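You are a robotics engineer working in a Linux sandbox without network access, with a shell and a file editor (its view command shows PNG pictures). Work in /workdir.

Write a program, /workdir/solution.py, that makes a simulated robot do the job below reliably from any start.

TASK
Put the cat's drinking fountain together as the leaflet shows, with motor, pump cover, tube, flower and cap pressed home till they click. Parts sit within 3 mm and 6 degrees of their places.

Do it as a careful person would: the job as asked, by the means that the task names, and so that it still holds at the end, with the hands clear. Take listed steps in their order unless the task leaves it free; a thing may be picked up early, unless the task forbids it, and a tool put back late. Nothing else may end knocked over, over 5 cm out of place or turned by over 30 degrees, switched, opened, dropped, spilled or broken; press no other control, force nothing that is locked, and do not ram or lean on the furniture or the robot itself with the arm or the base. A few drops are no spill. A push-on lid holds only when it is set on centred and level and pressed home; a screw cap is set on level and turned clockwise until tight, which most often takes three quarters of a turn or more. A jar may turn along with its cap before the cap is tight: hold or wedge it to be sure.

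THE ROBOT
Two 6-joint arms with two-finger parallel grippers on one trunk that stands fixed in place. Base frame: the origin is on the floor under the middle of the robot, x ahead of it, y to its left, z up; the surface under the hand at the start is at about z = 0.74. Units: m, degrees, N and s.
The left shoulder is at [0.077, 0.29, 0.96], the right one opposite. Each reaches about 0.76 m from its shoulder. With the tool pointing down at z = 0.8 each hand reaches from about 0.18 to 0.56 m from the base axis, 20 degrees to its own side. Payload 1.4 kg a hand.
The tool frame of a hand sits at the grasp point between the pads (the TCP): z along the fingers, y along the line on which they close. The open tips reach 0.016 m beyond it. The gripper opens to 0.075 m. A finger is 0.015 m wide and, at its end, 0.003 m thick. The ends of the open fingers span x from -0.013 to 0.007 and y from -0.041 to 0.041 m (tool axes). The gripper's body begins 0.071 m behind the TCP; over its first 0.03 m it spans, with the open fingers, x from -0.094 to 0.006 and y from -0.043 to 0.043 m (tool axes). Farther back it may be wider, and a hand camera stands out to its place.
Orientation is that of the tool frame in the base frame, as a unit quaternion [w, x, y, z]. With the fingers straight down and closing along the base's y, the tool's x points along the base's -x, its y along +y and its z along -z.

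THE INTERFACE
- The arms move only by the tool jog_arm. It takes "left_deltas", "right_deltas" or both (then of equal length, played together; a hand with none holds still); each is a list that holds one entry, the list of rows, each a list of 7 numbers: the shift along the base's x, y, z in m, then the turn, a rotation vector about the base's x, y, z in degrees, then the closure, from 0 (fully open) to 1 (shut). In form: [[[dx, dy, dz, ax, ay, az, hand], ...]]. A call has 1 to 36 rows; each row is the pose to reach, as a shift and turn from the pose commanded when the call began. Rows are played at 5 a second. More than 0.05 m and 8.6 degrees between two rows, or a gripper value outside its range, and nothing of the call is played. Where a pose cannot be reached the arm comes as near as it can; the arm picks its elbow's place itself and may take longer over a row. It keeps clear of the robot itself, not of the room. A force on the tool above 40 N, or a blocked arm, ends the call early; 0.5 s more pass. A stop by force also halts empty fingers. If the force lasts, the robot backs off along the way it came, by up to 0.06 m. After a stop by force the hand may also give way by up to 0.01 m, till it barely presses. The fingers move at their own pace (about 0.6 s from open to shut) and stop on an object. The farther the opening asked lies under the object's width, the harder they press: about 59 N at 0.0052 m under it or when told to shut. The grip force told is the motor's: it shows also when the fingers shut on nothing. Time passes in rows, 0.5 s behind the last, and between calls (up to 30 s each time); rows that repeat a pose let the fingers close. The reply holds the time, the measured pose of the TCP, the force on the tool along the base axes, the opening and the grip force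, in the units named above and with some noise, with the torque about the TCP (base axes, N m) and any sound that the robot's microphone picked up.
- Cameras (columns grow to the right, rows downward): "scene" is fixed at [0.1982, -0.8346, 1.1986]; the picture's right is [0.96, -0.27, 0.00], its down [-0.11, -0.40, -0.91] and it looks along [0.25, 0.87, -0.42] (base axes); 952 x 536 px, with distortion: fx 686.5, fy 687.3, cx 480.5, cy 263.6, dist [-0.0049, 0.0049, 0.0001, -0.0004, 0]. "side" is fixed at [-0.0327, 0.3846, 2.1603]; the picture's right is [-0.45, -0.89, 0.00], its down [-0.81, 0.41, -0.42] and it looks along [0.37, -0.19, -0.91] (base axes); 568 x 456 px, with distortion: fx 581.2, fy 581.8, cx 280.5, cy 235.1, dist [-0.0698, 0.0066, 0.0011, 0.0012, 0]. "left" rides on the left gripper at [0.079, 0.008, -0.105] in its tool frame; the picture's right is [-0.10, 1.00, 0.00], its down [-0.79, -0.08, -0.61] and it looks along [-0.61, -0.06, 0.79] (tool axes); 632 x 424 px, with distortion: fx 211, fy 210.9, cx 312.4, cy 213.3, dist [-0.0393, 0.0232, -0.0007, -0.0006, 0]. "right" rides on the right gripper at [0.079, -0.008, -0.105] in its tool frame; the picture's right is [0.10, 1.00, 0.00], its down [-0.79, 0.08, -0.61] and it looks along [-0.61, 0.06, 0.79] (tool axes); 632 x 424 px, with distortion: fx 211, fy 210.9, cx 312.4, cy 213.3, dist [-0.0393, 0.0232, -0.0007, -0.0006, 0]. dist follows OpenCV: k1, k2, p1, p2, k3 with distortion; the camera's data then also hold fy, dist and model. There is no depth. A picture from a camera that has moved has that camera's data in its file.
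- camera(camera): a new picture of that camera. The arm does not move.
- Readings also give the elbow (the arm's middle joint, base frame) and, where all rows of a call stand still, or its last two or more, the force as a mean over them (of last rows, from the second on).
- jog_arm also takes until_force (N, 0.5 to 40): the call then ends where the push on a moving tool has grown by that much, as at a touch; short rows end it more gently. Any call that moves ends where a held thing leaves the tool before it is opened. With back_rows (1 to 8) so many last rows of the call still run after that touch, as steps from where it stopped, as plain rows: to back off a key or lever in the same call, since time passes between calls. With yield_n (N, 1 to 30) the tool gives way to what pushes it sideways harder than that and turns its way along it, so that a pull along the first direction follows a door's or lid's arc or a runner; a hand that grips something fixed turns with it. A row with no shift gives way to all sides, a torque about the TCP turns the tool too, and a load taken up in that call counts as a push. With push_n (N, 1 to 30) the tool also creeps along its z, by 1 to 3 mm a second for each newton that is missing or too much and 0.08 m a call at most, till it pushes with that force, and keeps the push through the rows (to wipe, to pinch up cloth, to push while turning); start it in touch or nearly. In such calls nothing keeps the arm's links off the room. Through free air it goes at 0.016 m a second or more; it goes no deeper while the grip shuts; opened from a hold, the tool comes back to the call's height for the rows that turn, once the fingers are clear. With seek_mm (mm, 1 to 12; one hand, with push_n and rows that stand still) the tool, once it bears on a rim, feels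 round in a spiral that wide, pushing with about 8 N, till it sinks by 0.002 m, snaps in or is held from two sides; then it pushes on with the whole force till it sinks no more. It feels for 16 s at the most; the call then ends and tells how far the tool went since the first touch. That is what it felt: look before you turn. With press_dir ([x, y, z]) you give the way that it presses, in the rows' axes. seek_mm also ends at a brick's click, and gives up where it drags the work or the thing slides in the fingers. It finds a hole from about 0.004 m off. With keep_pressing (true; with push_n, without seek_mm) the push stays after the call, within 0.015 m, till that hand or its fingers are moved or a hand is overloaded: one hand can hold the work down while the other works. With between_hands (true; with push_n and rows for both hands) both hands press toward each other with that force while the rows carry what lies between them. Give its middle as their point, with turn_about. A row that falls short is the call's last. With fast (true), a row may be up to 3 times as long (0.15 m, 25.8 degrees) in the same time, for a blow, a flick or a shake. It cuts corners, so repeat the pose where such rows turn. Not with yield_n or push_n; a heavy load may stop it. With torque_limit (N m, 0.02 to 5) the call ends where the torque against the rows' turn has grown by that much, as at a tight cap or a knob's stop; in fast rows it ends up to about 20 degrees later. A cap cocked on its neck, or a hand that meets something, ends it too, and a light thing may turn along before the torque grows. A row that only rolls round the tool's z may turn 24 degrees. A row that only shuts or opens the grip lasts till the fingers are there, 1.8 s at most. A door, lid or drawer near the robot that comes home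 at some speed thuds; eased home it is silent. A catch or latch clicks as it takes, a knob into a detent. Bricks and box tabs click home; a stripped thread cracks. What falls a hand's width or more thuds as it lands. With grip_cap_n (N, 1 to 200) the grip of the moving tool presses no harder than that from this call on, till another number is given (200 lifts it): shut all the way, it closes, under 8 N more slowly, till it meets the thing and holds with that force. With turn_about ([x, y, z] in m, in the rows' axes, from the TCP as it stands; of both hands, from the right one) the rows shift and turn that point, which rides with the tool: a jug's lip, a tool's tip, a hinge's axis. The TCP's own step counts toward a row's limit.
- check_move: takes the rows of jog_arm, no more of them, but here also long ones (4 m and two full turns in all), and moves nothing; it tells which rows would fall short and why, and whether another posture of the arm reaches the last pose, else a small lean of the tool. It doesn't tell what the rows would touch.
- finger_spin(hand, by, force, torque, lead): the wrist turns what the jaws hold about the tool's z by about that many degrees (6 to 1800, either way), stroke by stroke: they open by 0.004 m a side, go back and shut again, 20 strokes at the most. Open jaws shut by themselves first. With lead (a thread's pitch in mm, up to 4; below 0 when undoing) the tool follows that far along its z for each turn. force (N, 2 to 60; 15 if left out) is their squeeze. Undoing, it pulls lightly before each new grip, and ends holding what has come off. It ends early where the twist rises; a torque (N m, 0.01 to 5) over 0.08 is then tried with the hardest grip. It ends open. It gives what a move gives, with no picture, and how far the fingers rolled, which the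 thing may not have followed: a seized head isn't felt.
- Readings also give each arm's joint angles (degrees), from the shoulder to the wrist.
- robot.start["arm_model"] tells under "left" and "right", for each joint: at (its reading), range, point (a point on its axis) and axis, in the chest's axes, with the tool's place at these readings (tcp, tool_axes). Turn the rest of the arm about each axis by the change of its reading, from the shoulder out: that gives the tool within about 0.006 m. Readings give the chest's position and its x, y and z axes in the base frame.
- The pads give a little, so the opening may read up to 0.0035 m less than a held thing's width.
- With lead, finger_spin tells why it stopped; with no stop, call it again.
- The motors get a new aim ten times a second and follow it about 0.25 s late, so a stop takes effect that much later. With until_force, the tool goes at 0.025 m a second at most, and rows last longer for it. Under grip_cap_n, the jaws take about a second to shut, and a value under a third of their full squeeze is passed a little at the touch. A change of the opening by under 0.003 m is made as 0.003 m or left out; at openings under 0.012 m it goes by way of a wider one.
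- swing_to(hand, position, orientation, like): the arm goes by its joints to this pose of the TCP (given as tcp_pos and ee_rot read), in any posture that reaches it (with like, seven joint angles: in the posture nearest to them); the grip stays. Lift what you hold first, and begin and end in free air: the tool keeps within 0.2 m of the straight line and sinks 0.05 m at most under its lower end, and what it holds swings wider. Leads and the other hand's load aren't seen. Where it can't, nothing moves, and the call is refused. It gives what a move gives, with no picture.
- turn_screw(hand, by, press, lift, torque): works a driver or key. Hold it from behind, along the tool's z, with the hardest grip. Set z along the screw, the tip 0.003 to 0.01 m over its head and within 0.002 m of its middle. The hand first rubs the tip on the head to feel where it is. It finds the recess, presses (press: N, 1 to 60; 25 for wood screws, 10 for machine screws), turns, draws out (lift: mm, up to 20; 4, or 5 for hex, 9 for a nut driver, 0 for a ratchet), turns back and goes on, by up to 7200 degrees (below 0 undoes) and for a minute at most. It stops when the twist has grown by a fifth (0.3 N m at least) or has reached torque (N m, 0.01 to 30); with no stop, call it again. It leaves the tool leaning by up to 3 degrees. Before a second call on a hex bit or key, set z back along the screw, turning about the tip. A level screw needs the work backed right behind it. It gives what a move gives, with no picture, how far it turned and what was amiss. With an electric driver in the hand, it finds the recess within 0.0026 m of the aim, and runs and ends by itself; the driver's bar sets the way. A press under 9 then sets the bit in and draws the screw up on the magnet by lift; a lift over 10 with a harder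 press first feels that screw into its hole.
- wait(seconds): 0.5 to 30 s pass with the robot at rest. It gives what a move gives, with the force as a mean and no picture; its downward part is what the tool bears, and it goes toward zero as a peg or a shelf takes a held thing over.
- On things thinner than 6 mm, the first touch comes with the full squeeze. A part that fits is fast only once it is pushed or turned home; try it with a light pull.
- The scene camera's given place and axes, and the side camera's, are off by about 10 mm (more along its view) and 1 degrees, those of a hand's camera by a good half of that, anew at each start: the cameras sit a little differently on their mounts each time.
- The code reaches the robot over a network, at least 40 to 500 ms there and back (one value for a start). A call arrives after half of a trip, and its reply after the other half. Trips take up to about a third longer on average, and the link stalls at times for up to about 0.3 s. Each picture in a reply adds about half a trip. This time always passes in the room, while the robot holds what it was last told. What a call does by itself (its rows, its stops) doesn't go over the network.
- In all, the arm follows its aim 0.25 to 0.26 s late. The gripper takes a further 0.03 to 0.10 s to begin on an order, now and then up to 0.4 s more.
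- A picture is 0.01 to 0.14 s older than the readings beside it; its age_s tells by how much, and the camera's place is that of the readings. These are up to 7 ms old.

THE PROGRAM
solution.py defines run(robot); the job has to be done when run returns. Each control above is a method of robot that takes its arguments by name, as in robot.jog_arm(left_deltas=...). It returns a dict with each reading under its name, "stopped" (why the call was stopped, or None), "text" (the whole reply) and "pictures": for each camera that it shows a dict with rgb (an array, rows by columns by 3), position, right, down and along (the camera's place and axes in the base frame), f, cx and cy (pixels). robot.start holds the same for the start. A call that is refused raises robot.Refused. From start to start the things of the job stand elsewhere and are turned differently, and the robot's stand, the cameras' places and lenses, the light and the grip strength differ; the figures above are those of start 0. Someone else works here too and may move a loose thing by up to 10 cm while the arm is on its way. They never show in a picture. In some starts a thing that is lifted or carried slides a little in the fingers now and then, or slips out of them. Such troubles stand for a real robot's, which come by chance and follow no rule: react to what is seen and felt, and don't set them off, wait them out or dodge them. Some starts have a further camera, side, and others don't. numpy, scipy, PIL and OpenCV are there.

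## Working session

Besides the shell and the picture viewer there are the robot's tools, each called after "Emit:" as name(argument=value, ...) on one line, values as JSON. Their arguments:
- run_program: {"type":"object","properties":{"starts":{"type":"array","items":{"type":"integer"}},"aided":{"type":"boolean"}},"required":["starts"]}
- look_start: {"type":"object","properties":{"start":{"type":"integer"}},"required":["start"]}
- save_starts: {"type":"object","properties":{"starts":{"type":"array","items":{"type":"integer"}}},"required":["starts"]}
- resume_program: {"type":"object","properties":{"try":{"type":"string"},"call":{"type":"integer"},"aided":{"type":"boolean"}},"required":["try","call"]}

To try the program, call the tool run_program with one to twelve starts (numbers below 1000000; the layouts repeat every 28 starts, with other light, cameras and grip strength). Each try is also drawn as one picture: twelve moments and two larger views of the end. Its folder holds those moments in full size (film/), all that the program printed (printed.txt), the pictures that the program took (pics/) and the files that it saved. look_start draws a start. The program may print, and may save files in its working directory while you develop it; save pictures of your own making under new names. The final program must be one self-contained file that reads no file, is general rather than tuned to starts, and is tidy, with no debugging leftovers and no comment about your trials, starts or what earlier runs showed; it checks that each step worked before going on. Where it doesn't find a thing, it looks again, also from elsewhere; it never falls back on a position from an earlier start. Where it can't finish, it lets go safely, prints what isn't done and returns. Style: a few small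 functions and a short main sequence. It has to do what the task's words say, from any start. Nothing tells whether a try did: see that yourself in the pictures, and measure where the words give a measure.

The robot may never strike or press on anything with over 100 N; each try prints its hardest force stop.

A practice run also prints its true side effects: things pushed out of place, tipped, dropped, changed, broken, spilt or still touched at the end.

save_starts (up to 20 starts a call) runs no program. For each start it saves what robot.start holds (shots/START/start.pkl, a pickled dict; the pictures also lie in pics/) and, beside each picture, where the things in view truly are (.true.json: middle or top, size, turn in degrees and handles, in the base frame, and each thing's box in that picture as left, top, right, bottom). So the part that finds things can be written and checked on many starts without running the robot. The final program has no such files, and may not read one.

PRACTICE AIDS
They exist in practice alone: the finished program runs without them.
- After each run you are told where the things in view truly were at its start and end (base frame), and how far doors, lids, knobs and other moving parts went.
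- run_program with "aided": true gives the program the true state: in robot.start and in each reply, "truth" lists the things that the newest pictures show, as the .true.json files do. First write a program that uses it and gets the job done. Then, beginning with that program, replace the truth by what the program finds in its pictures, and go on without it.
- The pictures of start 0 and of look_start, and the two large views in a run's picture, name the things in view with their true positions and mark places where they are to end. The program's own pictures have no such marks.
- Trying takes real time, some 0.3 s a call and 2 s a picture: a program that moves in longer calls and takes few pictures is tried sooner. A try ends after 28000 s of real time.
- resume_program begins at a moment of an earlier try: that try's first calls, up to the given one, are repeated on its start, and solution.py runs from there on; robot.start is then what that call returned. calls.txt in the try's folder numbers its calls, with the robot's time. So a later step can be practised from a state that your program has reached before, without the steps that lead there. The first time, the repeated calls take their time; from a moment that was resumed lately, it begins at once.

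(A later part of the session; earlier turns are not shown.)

View /workdir/v/a.png

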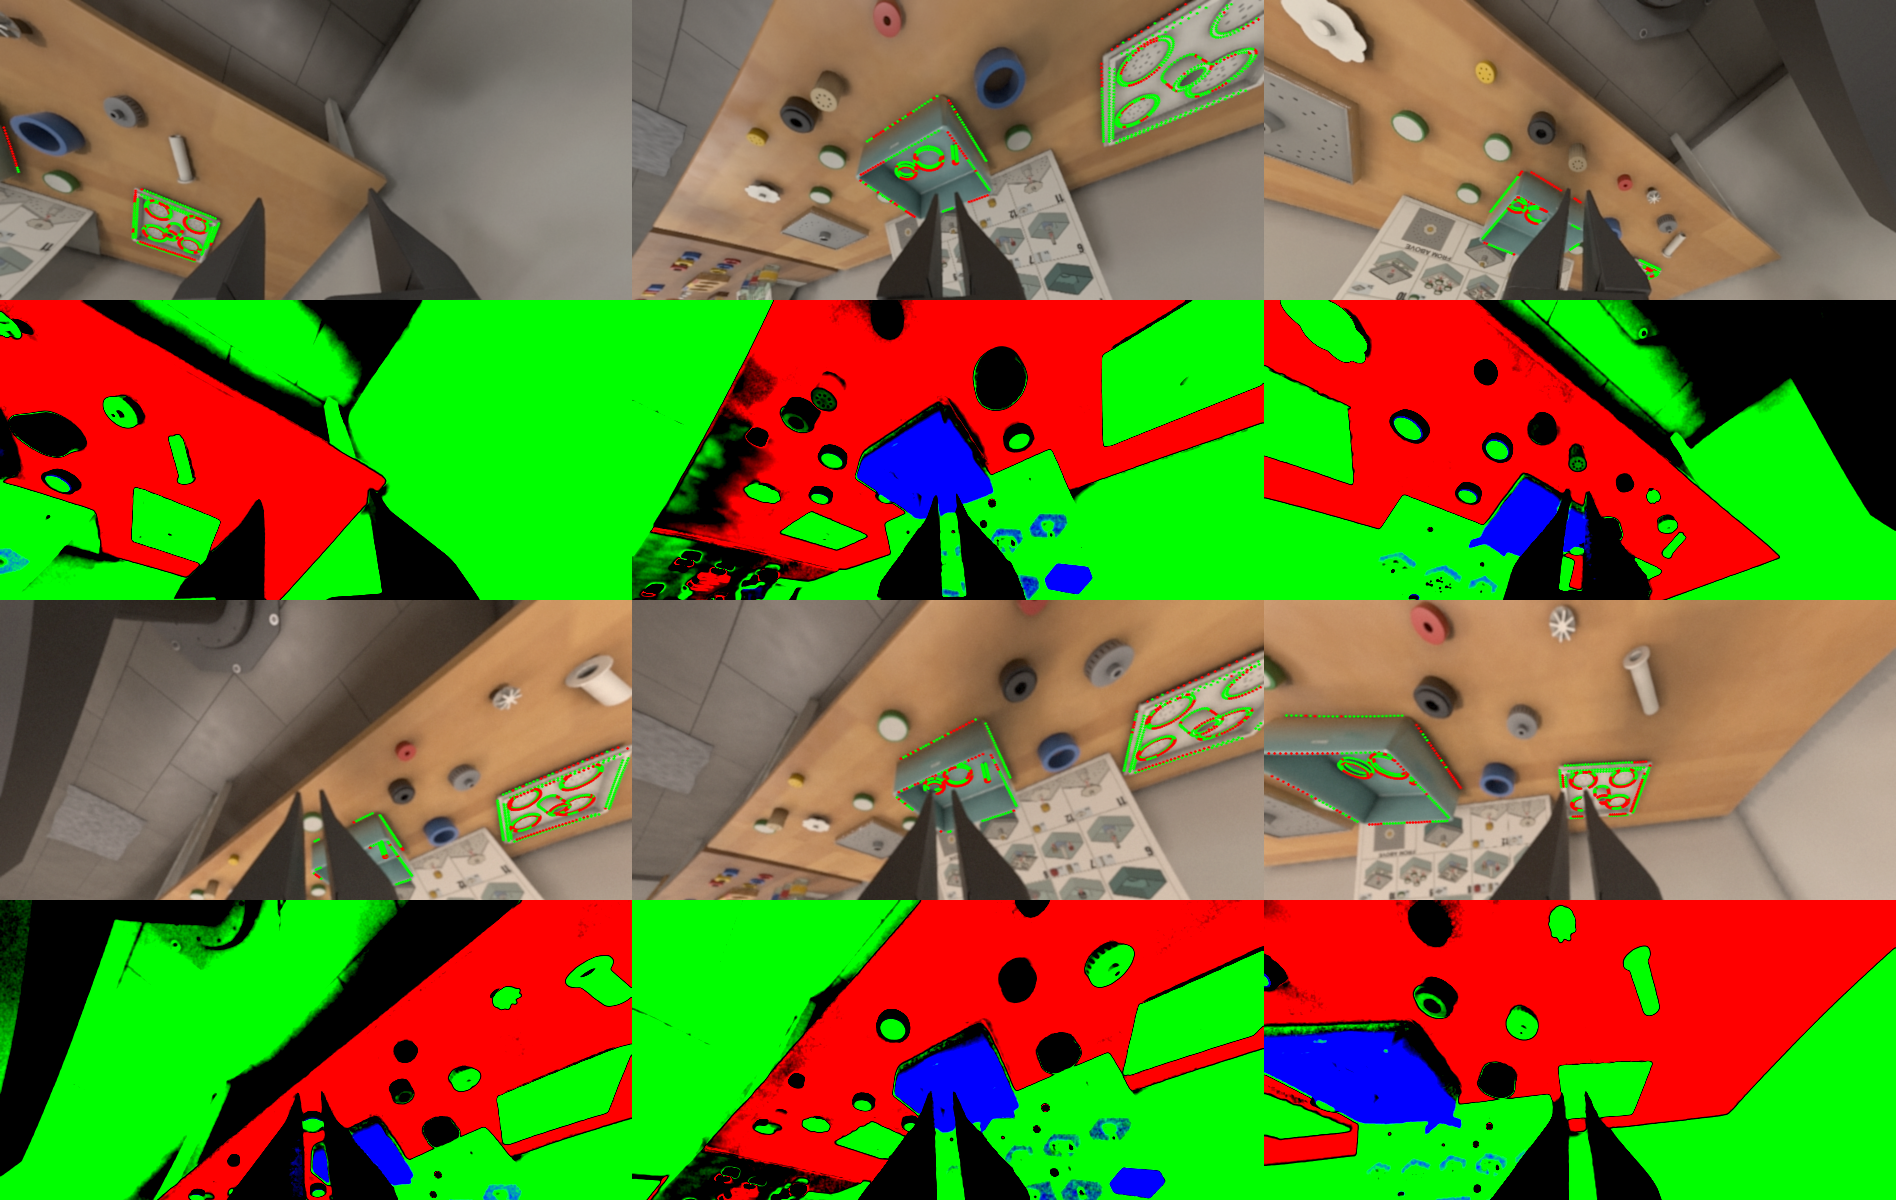

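```bash
cd /workdir; ls -la . src dev | head -100; wc -l src/*
```

```text
.:
total 120
drwxr-xr-x  9 agent agent  4096 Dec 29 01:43 .
drwxr-xr-x 22 root  root   4096 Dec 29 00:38 ..
drwxr-xr-x  3 agent agent  4096 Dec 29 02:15 dev
-rw-r--r--  1 agent agent 71686 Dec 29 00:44 layouts.pkl
-rw-r--r--  1 agent agent   706 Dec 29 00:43 ov.py
-rw-r--r--  1 agent agent  2142 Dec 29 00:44 ov2.py
drwxr-xr-x  2 agent agent  4096 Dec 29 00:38 pics
drwxr-xr-x 22 agent agent  4096 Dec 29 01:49 runs
drwxr-xr-x 30 agent agent  4096 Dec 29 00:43 shots
-rw-r--r--  1 agent agent   711 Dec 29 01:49 solution.py
drwxr-xr-x  2 agent agent  4096 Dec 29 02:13 src
drwxr-xr-x  3 agent agent  4096 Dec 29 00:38 start0
drwxr-xr-x  2 agent agent  4096 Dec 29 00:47 v

dev:
total 414248
drwxr-xr-x 3 agent agent     4096 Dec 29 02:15 .
drwxr-xr-x 9 agent agent     4096 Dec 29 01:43 ..
drwxr-xr-x 2 agent agent     4096 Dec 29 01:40 __pycache__
-rw-r--r-- 1 agent agent    67077 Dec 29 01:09 ba.pkl
-rw-r--r-- 1 agent agent 60163032 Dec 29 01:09 ba_im.pkl
-rw-r--r-- 1 agent agent      695 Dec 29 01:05 c1.py
-rw-r--r-- 1 agent agent     3671 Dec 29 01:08 c2.py
-rw-r--r-- 1 agent agent      386 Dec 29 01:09 c3.py
-rw-r--r-- 1 agent agent     4612 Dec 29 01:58 cam0.pkl
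-rw-r--r-- 1 agent agent     4612 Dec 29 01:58 cam1.pkl
-rw-r--r-- 1 agent agent     4612 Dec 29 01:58 cam10.pkl
-rw-r--r-- 1 agent agent     4612 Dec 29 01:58 cam11.pkl
-rw-r--r-- 1 agent agent     4612 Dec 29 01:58 cam2.pkl
-rw-r--r-- 1 agent agent     4612 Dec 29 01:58 cam3.pkl
-rw-r--r-- 1 agent agent     4612 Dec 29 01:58 cam4.pkl
-rw-r--r-- 1 agent agent     4612 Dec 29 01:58 cam5.pkl
-rw-r--r-- 1 agent agent     4612 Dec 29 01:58 cam6.pkl
-rw-r--r-- 1 agent agent     4612 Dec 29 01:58 cam7.pkl
-rw-r--r-- 1 agent agent     4612 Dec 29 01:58 cam8.pkl
-rw-r--r-- 1 agent agent     4612 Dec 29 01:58 cam9.pkl
-rw-r--r-- 1 agent agent   928805 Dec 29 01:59 col.pkl
-rw-r--r-- 1 agent agent 21838753 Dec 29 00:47 e1.pkl
-rw-r--r-- 1 agent agent 56148094 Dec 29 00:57 e2.pkl
-rw-r--r-- 1 agent agent 33443377 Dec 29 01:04 e3.pkl
-rw-r--r-- 1 agent agent 34879454 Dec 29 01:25 e4.pkl
-rw-r--r-- 1 agent agent 20510078 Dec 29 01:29 e5.pkl
-rw-r--r-- 1 agent agent 25215087 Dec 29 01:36 e6.pkl
-rw-r--r-- 1 agent agent  6424749 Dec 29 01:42 e7.pkl
-rw-r--r-- 1 agent agent     4343 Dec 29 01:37 f1.py
-rw-r--r-- 1 agent agent    21116 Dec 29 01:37 fing.pkl
-rw-r--r-- 1 agent agent    37662 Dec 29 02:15 fountain.py
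-rw-r--r-- 1 agent agent      462 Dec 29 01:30 g1.py
-rw-r--r-- 1 agent agent      468 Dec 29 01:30 g2.py
-rw-r--r-- 1 agent agent      723 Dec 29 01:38 k2.py
-rw-r--r-- 1 agent agent     2379 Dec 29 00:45 kin.py
-rw-r--r-- 1 agent agent     2674 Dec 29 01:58 lab.py
-rw-r--r-- 1 agent agent     8797 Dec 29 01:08 mod.py
-rw-r--r-- 1 agent agent      726 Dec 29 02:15 o1.txt
-rw-r--r-- 1 agent agent      647 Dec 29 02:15 o2.txt
-rw-r--r-- 1 agent agent    36697 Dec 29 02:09 p.out
-rw-r--r-- 1 agent agent     2155 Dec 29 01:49 probe7.py
-rw-r--r-- 1 agent agent     5314 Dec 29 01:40 rb.py
-rw-r--r-- 1 agent agent 13681426 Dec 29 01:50 s0.pkl
-rw-r--r-- 1 agent agent 13681027 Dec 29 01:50 s1.pkl
-rw-r--r-- 1 agent agent 13681268 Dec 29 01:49 s10.pkl
-rw-r--r-- 1 agent agent 13681025 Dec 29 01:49 s11.pkl
-rw-r--r-- 1 agent agent 13681233 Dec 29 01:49 s2.pkl
-rw-r--r-- 1 agent agent 13681054 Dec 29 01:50 s3.pkl
-rw-r--r-- 1 agent agent 13681200 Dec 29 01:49 s4.pkl
-rw-r--r-- 1 agent agent 13681394 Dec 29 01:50 s5.pkl
-rw-r--r-- 1 agent agent 13681309 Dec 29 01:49 s6.pkl
-rw-r--r-- 1 agent agent 13681184 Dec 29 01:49 s7.pkl
-rw-r--r-- 1 agent agent 13681340 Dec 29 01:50 s8.pkl
-rw-r--r-- 1 agent agent 13680969 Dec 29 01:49 s9.pkl
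-rw-r--r-- 1 agent agent      792 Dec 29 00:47 sheet.py
-rw-r--r-- 1 agent agent      484 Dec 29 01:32 t1.py
-rw-r--r-- 1 agent agent      456 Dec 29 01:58 t2.py
-rw-r--r-- 1 agent agent     1651 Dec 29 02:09 t3.py
-rw-r--r-- 1 agent agent      924 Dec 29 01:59 t4.py
-rw-r--r-- 1 agent agent     2386 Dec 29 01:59 t5.py
-rw-r--r-- 1 agent agent     1541 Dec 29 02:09 t6.py
-rw-r--r-- 1 agent agent     1050 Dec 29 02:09 t7.py
-rw-r--r-- 1 agent agent     1206 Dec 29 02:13 t8.py
-rw-r--r-- 1 agent agent      701 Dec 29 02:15 t9.py
-rw-r--r-- 1 agent agent     2871 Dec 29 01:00 vis.py

src:
total 56
drwxr-xr-x 2 agent agent  4096 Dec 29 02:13 .
drwxr-xr-x 9 agent agent  4096 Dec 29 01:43 ..
-rw-r--r-- 1 agent agent  2261 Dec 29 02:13 a_geometry.py
-rw-r--r-- 1 agent agent 10199 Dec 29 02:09 b_parts.py
-rw-r--r-- 1 agent agent 10190 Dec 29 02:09 c_view.py
-rw-r--r-- 1 agent agent  5283 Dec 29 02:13 d_find.py
-rw-r--r-- 1 agent agent  6585 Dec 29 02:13 e_arm.py
-rw-r--r-- 1 agent agent  3144 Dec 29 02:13 f_survey.py
   71 src/a_geometry.py
  214 src/b_parts.py
  195 src/c_view.py
  105 src/d_find.py
  138 src/e_arm.py
   57 src/f_survey.py
  780 total
```

```bash
cd /workdir; cat src/a_geometry.py src/b_parts.py
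```

```text
"""Put the cat's drinking fountain together, step by step as its leaflet shows.

The hand cameras find each part by colour and outline. The arms' readings are some millimetres
off, so every grasp and every insertion is aimed from pictures that show the part together with
the fingers or with its seat. Lengths are in millimetres and poses are 4 x 4 matrices.
"""
from collections import namedtuple
from dataclasses import dataclass

import cv2
import numpy as np
from numpy.linalg import inv, norm
from scipy import ndimage
from scipy.optimize import least_squares
from scipy.spatial.transform import Rotation

TABLE = 740.0


class Trouble(Exception):
    """A step did not work."""


# ---------------------------------------------------------------- poses

def shift(x=0.0, y=0.0, z=0.0):
    pose = np.eye(4)
    pose[:3, 3] = x, y, z
    return pose


def turn(axis, degrees):
    """The turn about an axis ('x', 'y' or 'z'), or one for each of many angles."""
    angle = np.radians(degrees)
    i, j = {'x': (1, 2), 'y': (2, 0), 'z': (0, 1)}[axis]
    pose = np.tile(np.eye(4), np.shape(angle) + (1, 1))
    pose[..., i, i] = pose[..., j, j] = np.cos(angle)
    pose[..., j, i], pose[..., i, j] = np.sin(angle), -np.sin(angle)
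    return pose


def twist(step):
    """The pose that is shifted by step[:3] and turned by step[3:] (a rotation vector, degrees)."""
    pose = shift(*step[:3])
    pose[:3, :3] = Rotation.from_rotvec(step[3:], degrees=True).as_matrix()
    return pose


def step_between(start, end):
    """The shift and the turn (a rotation vector, degrees) that lead from one pose to another."""
    rotation = Rotation.from_matrix(end[:3, :3] @ start[:3, :3].T)
    return np.r_[end[:3, 3] - start[:3, 3], rotation.as_rotvec(degrees=True)]


def apply(pose, points):
    return points @ np.swapaxes(pose[..., :3, :3], -1, -2) + (pose[:3, 3] if pose.ndim == 2 else pose[..., None, :3, 3])


def unit(vectors):
    return vectors / (norm(vectors, axis=-1, keepdims=True) + 1e-12)


def angle_of(y, x):
    return np.degrees(np.arctan2(y, x))


def pointing(heading, lean):
    """The tool's orientation: fingers down, leaning forward along a heading, closing level."""
    return turn('z', heading) @ turn('y', 180.0 - np.asarray(lean))


# ---------------------------------------------------------------- the parts

# A solid is a ring or a square frame; a rim is an edge that shows in pictures. A rim's side is
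# +1 where the face inside it is the brighter one, -1 where the face outside is, else 0.
Solid = namedtuple('Solid', 'colour inner outer low high x y square', defaults=(0, 0, False))
Rim = namedtuple('Rim', 'radius height side x y shape', defaults=(0, 0, 0, 'round'))


@dataclass(frozen=True, eq=False)
class Kind:
    name: str
    solids: list
    rims: list
    width: float = 0        # across the place where it is gripped
    grip: float = 0         # height of that place
    mouth: float = 0        # height of its foot over the table when it meets its seat
    home: float = 0         # the same when it is home
    seats: tuple = ((0, 0),)
    clicks: bool = False
    turns: tuple = (0,)     # turns about the upright that colour alone does not tell apart

    @property
    def radius(self):
        return max(solid.outer for solid in self.solids)

    @property
    def height(self):
        return max(solid.high for solid in self.solids)

    @property
    def square(self):
        return self.solids[0].square


CORNERS = ((38, 38), (-38, 38), (-38, -38), (38, -38))
BASIN = Kind(
    'basin',
    [Solid('teal', 75.8, 79.5, 0, 69.5, square=True), Solid('teal', 0, 79.5, 0, 8, square=True),
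     Solid('teal', 20.6, 24.5, 7, 14.3), Solid('teal', 14.9, 17.9, 7, 16.3, 50), Solid('teal', 0, 2.9, 7, 48, -50)],
    [Rim(79.5, 1, shape='square'), Rim(77.3, 68, shape='bead'), Rim(21, 12.7, -1), Rim(24.5, 14, 1),
     Rim(24.5, 8, -1), Rim(20.6, 8, 1), Rim(14.9, 16.3, -1, 50), Rim(17.9, 16.3, 1, 50), Rim(17.9, 8, -1, 50),
     Rim(14.9, 8, 1, 50), Rim(2.9, 48, 1, -50)],
    width=4, grip=58, turns=(0, 90, 180, 270))
MOTOR = Kind(
    'motor', [Solid('black', 6.9, 20, 0, 24), Solid('black', 6.9, 16.5, 23, 30)],
    [Rim(19.8, .7), Rim(20, 24), Rim(16.5, 29.5), Rim(6.9, 29.5, -1)],
    width=40, grip=21, mouth=14.5, home=8, clicks=True)
ROTOR = Kind(
    'rotor', [Solid('pale', 0, 11.5, 16.5, 29), Solid('black', 0, 6, 0, 17)],
    [Rim(6, 0), Rim(11.5, 16.5, 1), Rim(11.5, 29, 1, shape='blades')],
    width=23, grip=28, mouth=38, home=20.5, turns=(0, 15, 30))
COVER = Kind(
    'pump cover', [Solid('grey', 0, 20, 0, 22), Solid('grey', 3.2, 6, 21, 34)],
    [Rim(20, .3), Rim(19.8, 22), Rim(6, 22.3, -1), Rim(5.7, 33.4), Rim(3.2, 34, -1)],
    width=40, grip=16, mouth=49.5, home=32, clicks=True)
SLEEVE = Kind(
    'sleeve', [Solid('blue', 20.6, 28, 0, 32)],
    [Rim(28, .4), Rim(27.8, 32), Rim(20.6, 32, -1)],
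    width=56, grip=25, mouth=54, home=14.8)
TUBE = Kind(
    'tube', [Solid('pale', 6.3, 9, 2, 76), Solid('white', 6.3, 14, 0, 3)],
    [Rim(14, 0), Rim(14, 3), Rim(9, 75.3), Rim(6.3, 76), Rim(7.2, 0)],
    width=18, grip=58, mouth=66, home=54, clicks=True)
CARTRIDGE = Kind(
    'cartridge', [Solid('beige', 0, 14, 0, 42)],
    [Rim(14, 1), Rim(13.7, 41.5)],
    width=28, grip=37, mouth=16.3, home=8, seats=((50, 0),))
FLOAT = Kind(
    'float', [Solid('red', 3.6, 12.9, 0, 18)],
    [Rim(12.8, 0), Rim(12.9, 18), Rim(3.6, 18, -1)],
    width=26, grip=14, mouth=48, home=8, seats=((-50, 0),))
HOLDER = Kind(
    'filter holder',
    [Solid('pale', 70.5, 75.4, 0, 18, square=True), Solid('white', 75, 80, 6, 9, square=True),
     Solid('white', 0, 75, 0, 3, square=True), Solid('white', 10, 14, 2, 26.6)]
    + [Solid('white', 21.6, 24.5, 2, 7, x, y) for x, y in CORNERS],
    [Rim(80, 9, shape='square'), Rim(75.4, 18, 1, shape='square'), Rim(70.5, 18, -1, shape='square'),
     Rim(10, 26.6, -1), Rim(14, 26.6, 1), Rim(14, 3, -1)]
    + [Rim(radius, 7, side, x, y) for x, y in CORNERS for radius, side in ((21.6, -1), (24.5, 1))],
    width=28, grip=20, mouth=130, home=64)
FILTER = Kind(
    'filter', [Solid('white', 0, 17.8, 0, 16.7), Solid('green', 17.8, 20.6, 0, 16.6)],
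    [Rim(20.6, .8), Rim(20.6, 16.6), Rim(17.8, 16.7, 1)],
    width=42, grip=14.5, mouth=71, home=67, seats=CORNERS)
DISH = Kind(
    'dish',
    [Solid('grey', 78, 80, 0, 21, square=True), Solid('grey', 0, 80, 0, 17.7, square=True),
     Solid('grey', 10, 14, 17, 35)],
    [Rim(80, 21, shape='square'), Rim(78, 21, shape='square'), Rim(80, 0, shape='square'),
     Rim(10, 35.3, -1), Rim(14, 35), Rim(14, 17.8)],
    width=28, grip=30, mouth=115, home=74)
FLOWER = Kind(
    'flower', [Solid('white', 0, 26.5, 15, 18.6), Solid('white', 0, 13.3, 0, 16), Solid('white', 0, 5.35, 18, 26.7)],
    [Rim(28, 18.6, shape='petals'), Rim(5.35, 26.7), Rim(5.35, 18.8, -1), Rim(13.3, 0)],
    width=54, grip=17, mouth=130, home=115, clicks=True, turns=(0, 15, 30))
CAP = Kind(
    'cap', [Solid('yellow', 0, 11, 0, 15.5)],
    [Rim(11, 0), Rim(10.8, 15.2)],
    width=22, grip=12.5, mouth=142, home=134, clicks=True)
STEPS = [MOTOR, ROTOR, COVER, SLEEVE, TUBE, CARTRIDGE, FLOAT, HOLDER] + [FILTER] * 4 + [DISH, FLOWER, CAP]


@dataclass(eq=False)
class Thing:
    kind: Kind
    pose: np.ndarray        # of the middle of its foot, z along its axis

    @property
    def middle(self):
        return apply(self.pose, np.array([0, 0, self.kind.height / 2]))

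    @property
    def lying(self):
        return abs(self.pose[2, 2]) < .6

    def edges(self, eye):
        """Its edges, in its own frame, for an eye there: points, directions along and outward, sides."""
        pieces = ([rim_points(rim, eye) for rim in self.kind.rims]
                  + [flank_points(solid, eye) for solid in self.kind.solids])
        return map(np.concatenate, zip(*pieces))


def spread(solid, flat):
    """How far points (x, y) lie from a solid's axis, in its own sense: round or square."""
    x, y = flat[..., 0] - solid.x, flat[..., 1] - solid.y
    return np.maximum(abs(x), abs(y)) if solid.square else np.hypot(x, y)


def outside(solid, points):
    """How far points (in the thing's frame) lie outside a solid, taken without its hole."""
    return np.maximum(spread(solid, points) - solid.outer, abs(points[..., 2] - (solid.low + solid.high) / 2)
                      - (solid.high - solid.low) / 2)


def resting(kind, lying=False):
    """The pose of a part that rests on the table with its middle over the origin."""
    if not lying:
        return shift(z=TABLE)
    corners = np.array([(side * solid.outer, 0, z - kind.height / 2) for solid in kind.solids
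                        for z in (solid.low, solid.high) for side in (-1, 1)])
    tips = turn('y', np.arange(65, 116))
    depths = apply(tips, corners)[..., 2].min(1)
    return shift(z=TABLE - depths.max()) @ tips[depths.argmax()] @ shift(z=-kind.height / 2)


def hits(solid, points, eye, slack):
    """Which lines of sight from the points to the eye pass through the solid, shrunk by slack."""
    way = eye - points
    way = np.where(abs(way) < 1e-6, 1e-6, way)
    reach = solid.outer - slack
    a = ([solid.x - reach, solid.y - reach, solid.low + slack] - points) / way
    b = ([solid.x + reach, solid.y + reach, solid.high - slack] - points) / way
    first, last = np.maximum(np.minimum(a, b).max(1), 0), np.minimum(np.maximum(a, b).min(1), 1)
    nearest = (([solid.x, solid.y] - points[:, :2]) * way[:, :2]).sum(1) / (way[:, :2] ** 2).sum(1)
    at_first, at_last, at_nearest = (spread(solid, points + way * t[:, None])
                                     for t in (first, last, np.clip(nearest, first, last)))
    inside_hole = np.maximum(at_first, at_last) < solid.inner + slack if solid.inner else False
    return (last > first) & (solid.square | (at_nearest < reach)) & ~np.asarray(inside_hole)


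def rim_points(rim, eye):
    """Points along a rim with their outward directions."""
    radius, spacing = rim.radius, 2.5
    if rim.shape in ('square', 'bead'):
        along = np.arange(10 - radius, radius - 9, 2 * spacing)
        outward, sides = np.tile([1.0, 0, 0], (len(along), 1)), 4
        points = np.c_[np.full(len(along), radius), along, 0 * along]
    elif rim.shape == 'petals':
        arc = np.radians(np.arange(-40, 41, 16))
        outward, sides = np.c_[np.cos(arc), np.sin(arc), 0 * arc], 8
        points = 10 * outward + [radius - 10, 0, 0]
    elif rim.shape == 'blades':
        along, face = np.tile([5.5, 7, 8.5, 10], 2), np.repeat([1.0, -1], 4)
        outward, sides = np.c_[0 * face, face, 0 * face], 8
        points = np.c_[along, .7 * face, 0 * face]
    else:
        outward, sides = np.array([[1.0, 0, 0]]), max(12, int(2 * np.pi * radius / spacing))
        points = radius * outward
    turns = turn('z', np.arange(sides) * 360 / sides)
    points = apply(turns, points).reshape(-1, 3) + [rim.x, rim.y, rim.height]
    outward = apply(turns, outward).reshape(-1, 3)
    along = np.cross([0, 0, 1], outward)
    if rim.shape == 'bead':
        upward = unit(np.cross(along, eye - points))
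        points = points + 1.8 * upward * np.sign(upward[:, 2:])
    return points, along, outward, np.full(len(points), rim.side)


def flank_points(solid, eye):
    """Points along the two lines where a round solid's wall turns away from the eye."""
    toward = eye[:2] - [solid.x, solid.y]
    heights = np.arange(solid.low + 2.5, solid.high - 1, 1.8)
    if solid.square or norm(toward) < 1.2 * solid.outer or len(heights) < 4:
        heights = heights[:0]
    spread_by = np.arccos(min(1, solid.outer / (norm(toward) + 1e-9)))
    arc = np.repeat(np.arctan2(toward[1], toward[0]) + np.array([spread_by, -spread_by]), len(heights))
    outward = np.c_[np.cos(arc), np.sin(arc), 0 * arc]
    points = solid.outer * outward + np.c_[solid.x + 0 * arc, solid.y + 0 * arc, np.tile(heights, 2)]
    return points, 0 * points + [0, 0, 1], outward, 0 * arc


def hidden(points, eye, things, owner=None):
    """Which points the things hide from the eye."""
    behind = np.zeros(len(points), bool)
    rays = unit(points - eye)
    for thing in things:
        near = norm(np.cross(rays, thing.middle - eye), axis=1) < 1.5 * thing.kind.radius + thing.kind.height / 2
        if near.any():
            frame = inv(thing.pose)
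            for solid in thing.kind.solids:
                behind[near] |= hits(solid, apply(frame, points[near]), apply(frame, eye), .6 if thing is owner else -.5)
    return behind
```

```bash
cd /workdir; cat src/c_view.py
```

```text
# ---------------------------------------------------------------- pictures

# The two edges of a finger that its camera sees against the room (tool axes, y from the pad).
FINGER_OUTER = np.array([(5.6, 2.4, 15.8), (5.7, 5.4, -.3), (5.8, 7.4, -11.6), (5.9, 12.9, -25.1),
                         (5.9, 18.7, -38.8), (5.9, 22.3, -47.7)])
FINGER_INNER = np.array([(6, .3, 16), (-5, 0, 15.7), (-13.2, .1, 7.1), (-18.5, .1, .8), (-31.3, 1, -13),
                         (-41.1, 1.6, -24)])
FINGER_ROOT = np.array([(7, 0, -68), (7, 23, -53), (7, 23, -68), (-94, 0, -68), (-94, 8, -68)])
PALM = np.array([(x, y, z) for x in (8, -90) for y in (-50, 50) for z in (-64, -110)])
TONES = np.float32([(1 / 3, .82, .47), (1 / 3, 0, -.94), (1 / 3, -.82, .47)])     # to brightness and two hues


def both_fingers(points, opening):
    points = points + [0, opening / 2, 0]
    return [points, points * [1, -1, 1]]


@dataclass(eq=False)
class Fingers:
    pose: np.ndarray
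    opening: float

    def edges(self, eye):
        pieces = []
        for line, outward in ((FINGER_OUTER, 1), (FINGER_INNER, -1)):
            for points, sign in zip(both_fingers(line, self.opening), (outward, -outward)):
                along = np.diff(points, axis=0)
                pieces += [(points[:-1] + share * along, unit(along), 0 * along + [0, sign, 0], 0 * along[:, 0] - 1)
                           for share in (.1, .3, .5, .7, .9)]
        return map(np.concatenate, zip(*pieces))


def sample(image, pixels, how=cv2.INTER_LINEAR):
    """An image's values at pixels (an array of rows of them)."""
    pixels = np.clip(pixels, -9, 9999).astype(np.float32)
    return cv2.remap(image, pixels, None, how, borderMode=cv2.BORDER_REPLICATE)


def contrast(before, after, side):
    """How strong the edges between two samples are; nothing where the wrong side is the brighter."""
    change = after - before
    return np.sqrt(np.einsum('...i,...i', change, change)) * (change[..., 0] * side <= 0)


def outline_mask(shape, pixel_sets):
    mask = np.zeros(shape[:2], np.uint8)
    for pixels in pixel_sets:
        cv2.fillConvexPoly(mask, cv2.convexHull(np.round(np.clip(pixels, -9999, 9999)).astype(np.int32)), 1)
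    return mask


class View:
    """A hand camera's picture, with the best guess of where the tool truly was."""

    def __init__(self, picture, tool, mount, opening=None):
        self.tool, self.mount = tool, mount
        self.focal = np.array([picture['f'], picture.get('fy', picture['f'])])
        self.centre = np.array([picture['cx'], picture['cy']])
        self.lens = np.array(picture.get('dist', [0] * 5), float)
        self.rgb = np.asarray(picture['rgb'], np.float32)
        self.smooth = cv2.GaussianBlur(self.rgb @ TONES / self.rgb.mean(), (0, 0), .6)
        covers = [] if opening is None else both_fingers(np.r_[FINGER_OUTER, FINGER_INNER, FINGER_ROOT], opening) + [PALM]
        mask = outline_mask(self.rgb.shape, [self.project(apply(tool, points)) for points in covers])
        mask[[0, -1]] = mask[:, [0, -1]] = 1
        self.clear = 1 - cv2.dilate(mask, np.ones((5, 5), np.uint8))

    @property
    def eye(self):
        return apply(self.tool, self.mount[:3, 3])

    def project(self, points):
        points = apply(inv(self.tool @ self.mount), points)
        depth = np.maximum(points[..., 2], .3 * np.hypot(points[..., 0], points[..., 1]) + 1e-6)
        x, y = points[..., 0] / depth, points[..., 1] / depth
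        k1, k2, p1, p2, k3 = self.lens
        r = x * x + y * y
        stretch = 1 + r * (k1 + r * (k2 + r * k3))
        bent = [x * stretch + 2 * p1 * x * y + p2 * (r + 2 * x * x), y * stretch + 2 * p2 * x * y + p1 * (r + 2 * y * y)]
        return np.stack(bent, -1) * self.focal + self.centre

    def shows(self, points):
        return sample(self.clear, self.project(points)[None], cv2.INTER_NEAREST)[0] > 0

    def find_edges(self, pixels, normals, side, reach):
        """How far along their normals the picture's edges lie from the pixels, and how sure each is."""
        steps = np.arange(-reach - 1, reach + 1.1, .5)
        lines = pixels[:, None] + normals[:, None] * steps[:, None]
        beside = (normals[:, ::-1] * [1, -1])[:, None]
        profile = sum(sample(self.smooth, lines + k * beside, cv2.INTER_CUBIC) for k in (-1, 0, 1)) / 3
        strength = contrast(profile[:, :-2], profile[:, 2:], side[:, None])
        low, middle, high, steps = strength[:, :-2], strength[:, 1:-1], strength[:, 2:], steps[2:-2]
        score = (middle >= np.maximum(low, high)) * np.minimum(middle, .15) * np.exp(-(steps / reach) ** 2)
        best = np.arange(len(pixels)), score.argmax(1)
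        low, middle, high = low[best], middle[best], high[best]
        offset = steps[best[1]] + np.clip(.25 * (low - high) / np.minimum(low - 2 * middle + high, -1e-9), -.25, .25)
        return offset, np.clip((middle - .012) / .05, 0, 1) * (score[best] > 0)


# ---------------------------------------------------------------- fitting outlines to a picture

# Things that move as one: the frame of their freedom, and how far they may be off in it (mm, degrees).
Body = namedtuple('Body', 'things frame doubt')
Edges = namedtuple('Edges', 'points normals side')
Match = namedtuple('Match', 'count share')


def visible_edges(view, thing, scene):
    points, along, outward, side = thing.edges(apply(inv(thing.pose), view.eye))
    keep = view.shows(apply(thing.pose, points))
    keep[keep] = ~hidden(apply(thing.pose, points[keep]), view.eye, scene, thing)
    at, ahead, outside = view.project(apply(thing.pose, np.array([points, points + .1 * along, points + .1 * outward])))
    normals = unit(ahead - at)[:, ::-1] * [1, -1]
    normals *= np.where(((outside - at) * normals).sum(1) < 0, -1, 1)[:, None]
    return Edges(points[keep], normals[keep], side[keep])


def gather(edges, things):
    """The edges of several things as one set, in the base frame."""
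    placed = [edges[thing]._replace(points=apply(thing.pose, edges[thing].points)) for thing in things]
    return Edges(*map(np.concatenate, zip(*placed)))


def best_shift(view, edges, frame, doubt):
    """The shift in a frame, within two and a half times the doubt, that lays the edges best on the picture's."""
    points, normals, side = (values[::len(edges.points) // 160 + 1] for values in edges)
    if len(points) < 8 or max(doubt) < 1.5:
        return np.zeros(3)
    spacing = 1.2 if min(doubt) < 1.5 else 2.0
    counts = [int(2.5 * value / spacing) * (value >= 1.5) for value in doubt]
    shifts = spacing * np.stack(np.meshgrid(*[np.arange(-n, n + 1) for n in counts]), -1).reshape(-1, 3)
    pixels = view.project(points + (shifts @ frame[:3, :3].T)[:, None])
    across, along = (np.minimum(contrast(sample(view.smooth, pixels - 1.5 * way), sample(view.smooth, pixels + 1.5 * way), sign), .3)
                     for way, sign in ((normals, side), (normals[:, ::-1] * [1, -1], 0)))
    score = (across - .7 * along).mean(1) - .001 * ((shifts / np.maximum(doubt, 1.5)) ** 2).sum(1)
    return shifts[score.argmax()]


def fit(view, bodies, scene, tool_doubt=(0,) * 6, search=True):
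    """Moves the bodies and the view's tool till the outlines lie on the picture's edges.

    Tells for each thing how many of its edge points should show, and which share of them does.
    """
    things = list(dict.fromkeys(thing for body in bodies for thing in body.things))
    bodies = [Body(things, view.tool, tool_doubt)] + bodies
    doubt = np.maximum([body.doubt for body in bodies], 1e-3)
    moved = np.zeros(doubt.shape)

    def move(index, step):
        moved[index] += step
        frame = bodies[index].frame
        motion = frame @ twist(step) @ inv(frame)
        if index == 0:
            view.tool = inv(motion) @ view.tool
        else:
            for thing in bodies[index].things:
                thing.pose = motion @ thing.pose

    edges = {thing: visible_edges(view, thing, scene) for thing in things}
    if search:
        for index, body in enumerate(bodies):
            move(index, np.r_[best_shift(view, gather(edges, body.things), body.frame, doubt[index, :3]), 0, 0, 0])
        edges = {thing: visible_edges(view, thing, scene) for thing in things}
    owner = np.repeat(np.arange(len(things)), [len(edges[thing].side) for thing in things])
    if len(owner) == 0:
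        return dict.fromkeys(things, Match(0, 0))
    members = [np.isin(owner, [things.index(thing) for thing in body.things])[:, None] for body in bodies]
    for reach in (4, 3, 2, 1.5, 1.5):
        points, normals, side = gather(edges, things)
        pixels = view.project(points)
        offset, sure = view.find_edges(pixels, normals, side, reach)
        slope = ((view.project(points + .01 * np.eye(3)[:, None]) - pixels) * normals).sum(-1).T / .01
        effect = np.hstack([member * np.c_[slope @ body.frame[:3, :3],
                                           np.radians(np.cross(points - body.frame[:3, 3], slope) @ body.frame[:3, :3])]
                            for member, body in zip(members, bodies)])
        steps, firmness = np.zeros(doubt.size), doubt.ravel() ** -2
        for _ in range(3):
            weight = sure / (1 + ((offset - effect @ steps) * 3 / reach) ** 2)
            steps = np.linalg.solve(effect.T * weight @ effect + np.diag(firmness),
                                    effect.T @ (weight * offset) - firmness * moved.ravel())
        for index, step in enumerate(steps.reshape(-1, 6)):
            move(index, step)
    met = sure * (abs(offset) < .8)
    return {thing: Match((owner == k).sum(), met[owner == k].sum() / max(1, (owner == k).sum()))
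            for k, thing in enumerate(things)}


def true_mount(picture, tool, opening):
    """Where a camera sits on its gripper, from where it shows the fingers."""
    camera = shift(*1000 * np.array(picture['position']))
    camera[:3, :3] = Rotation.from_matrix(np.transpose([picture[key] for key in ('right', 'down', 'along')])).as_matrix()
    view, fingers = View(picture, tool, inv(tool) @ camera), Fingers(tool, opening)
    match = fit(view, [Body([fingers], camera, (5.5, 5.5, 5.5, .5, .5, .5))], [])[fingers]
    return inv(fingers.pose) @ camera, match.share
```

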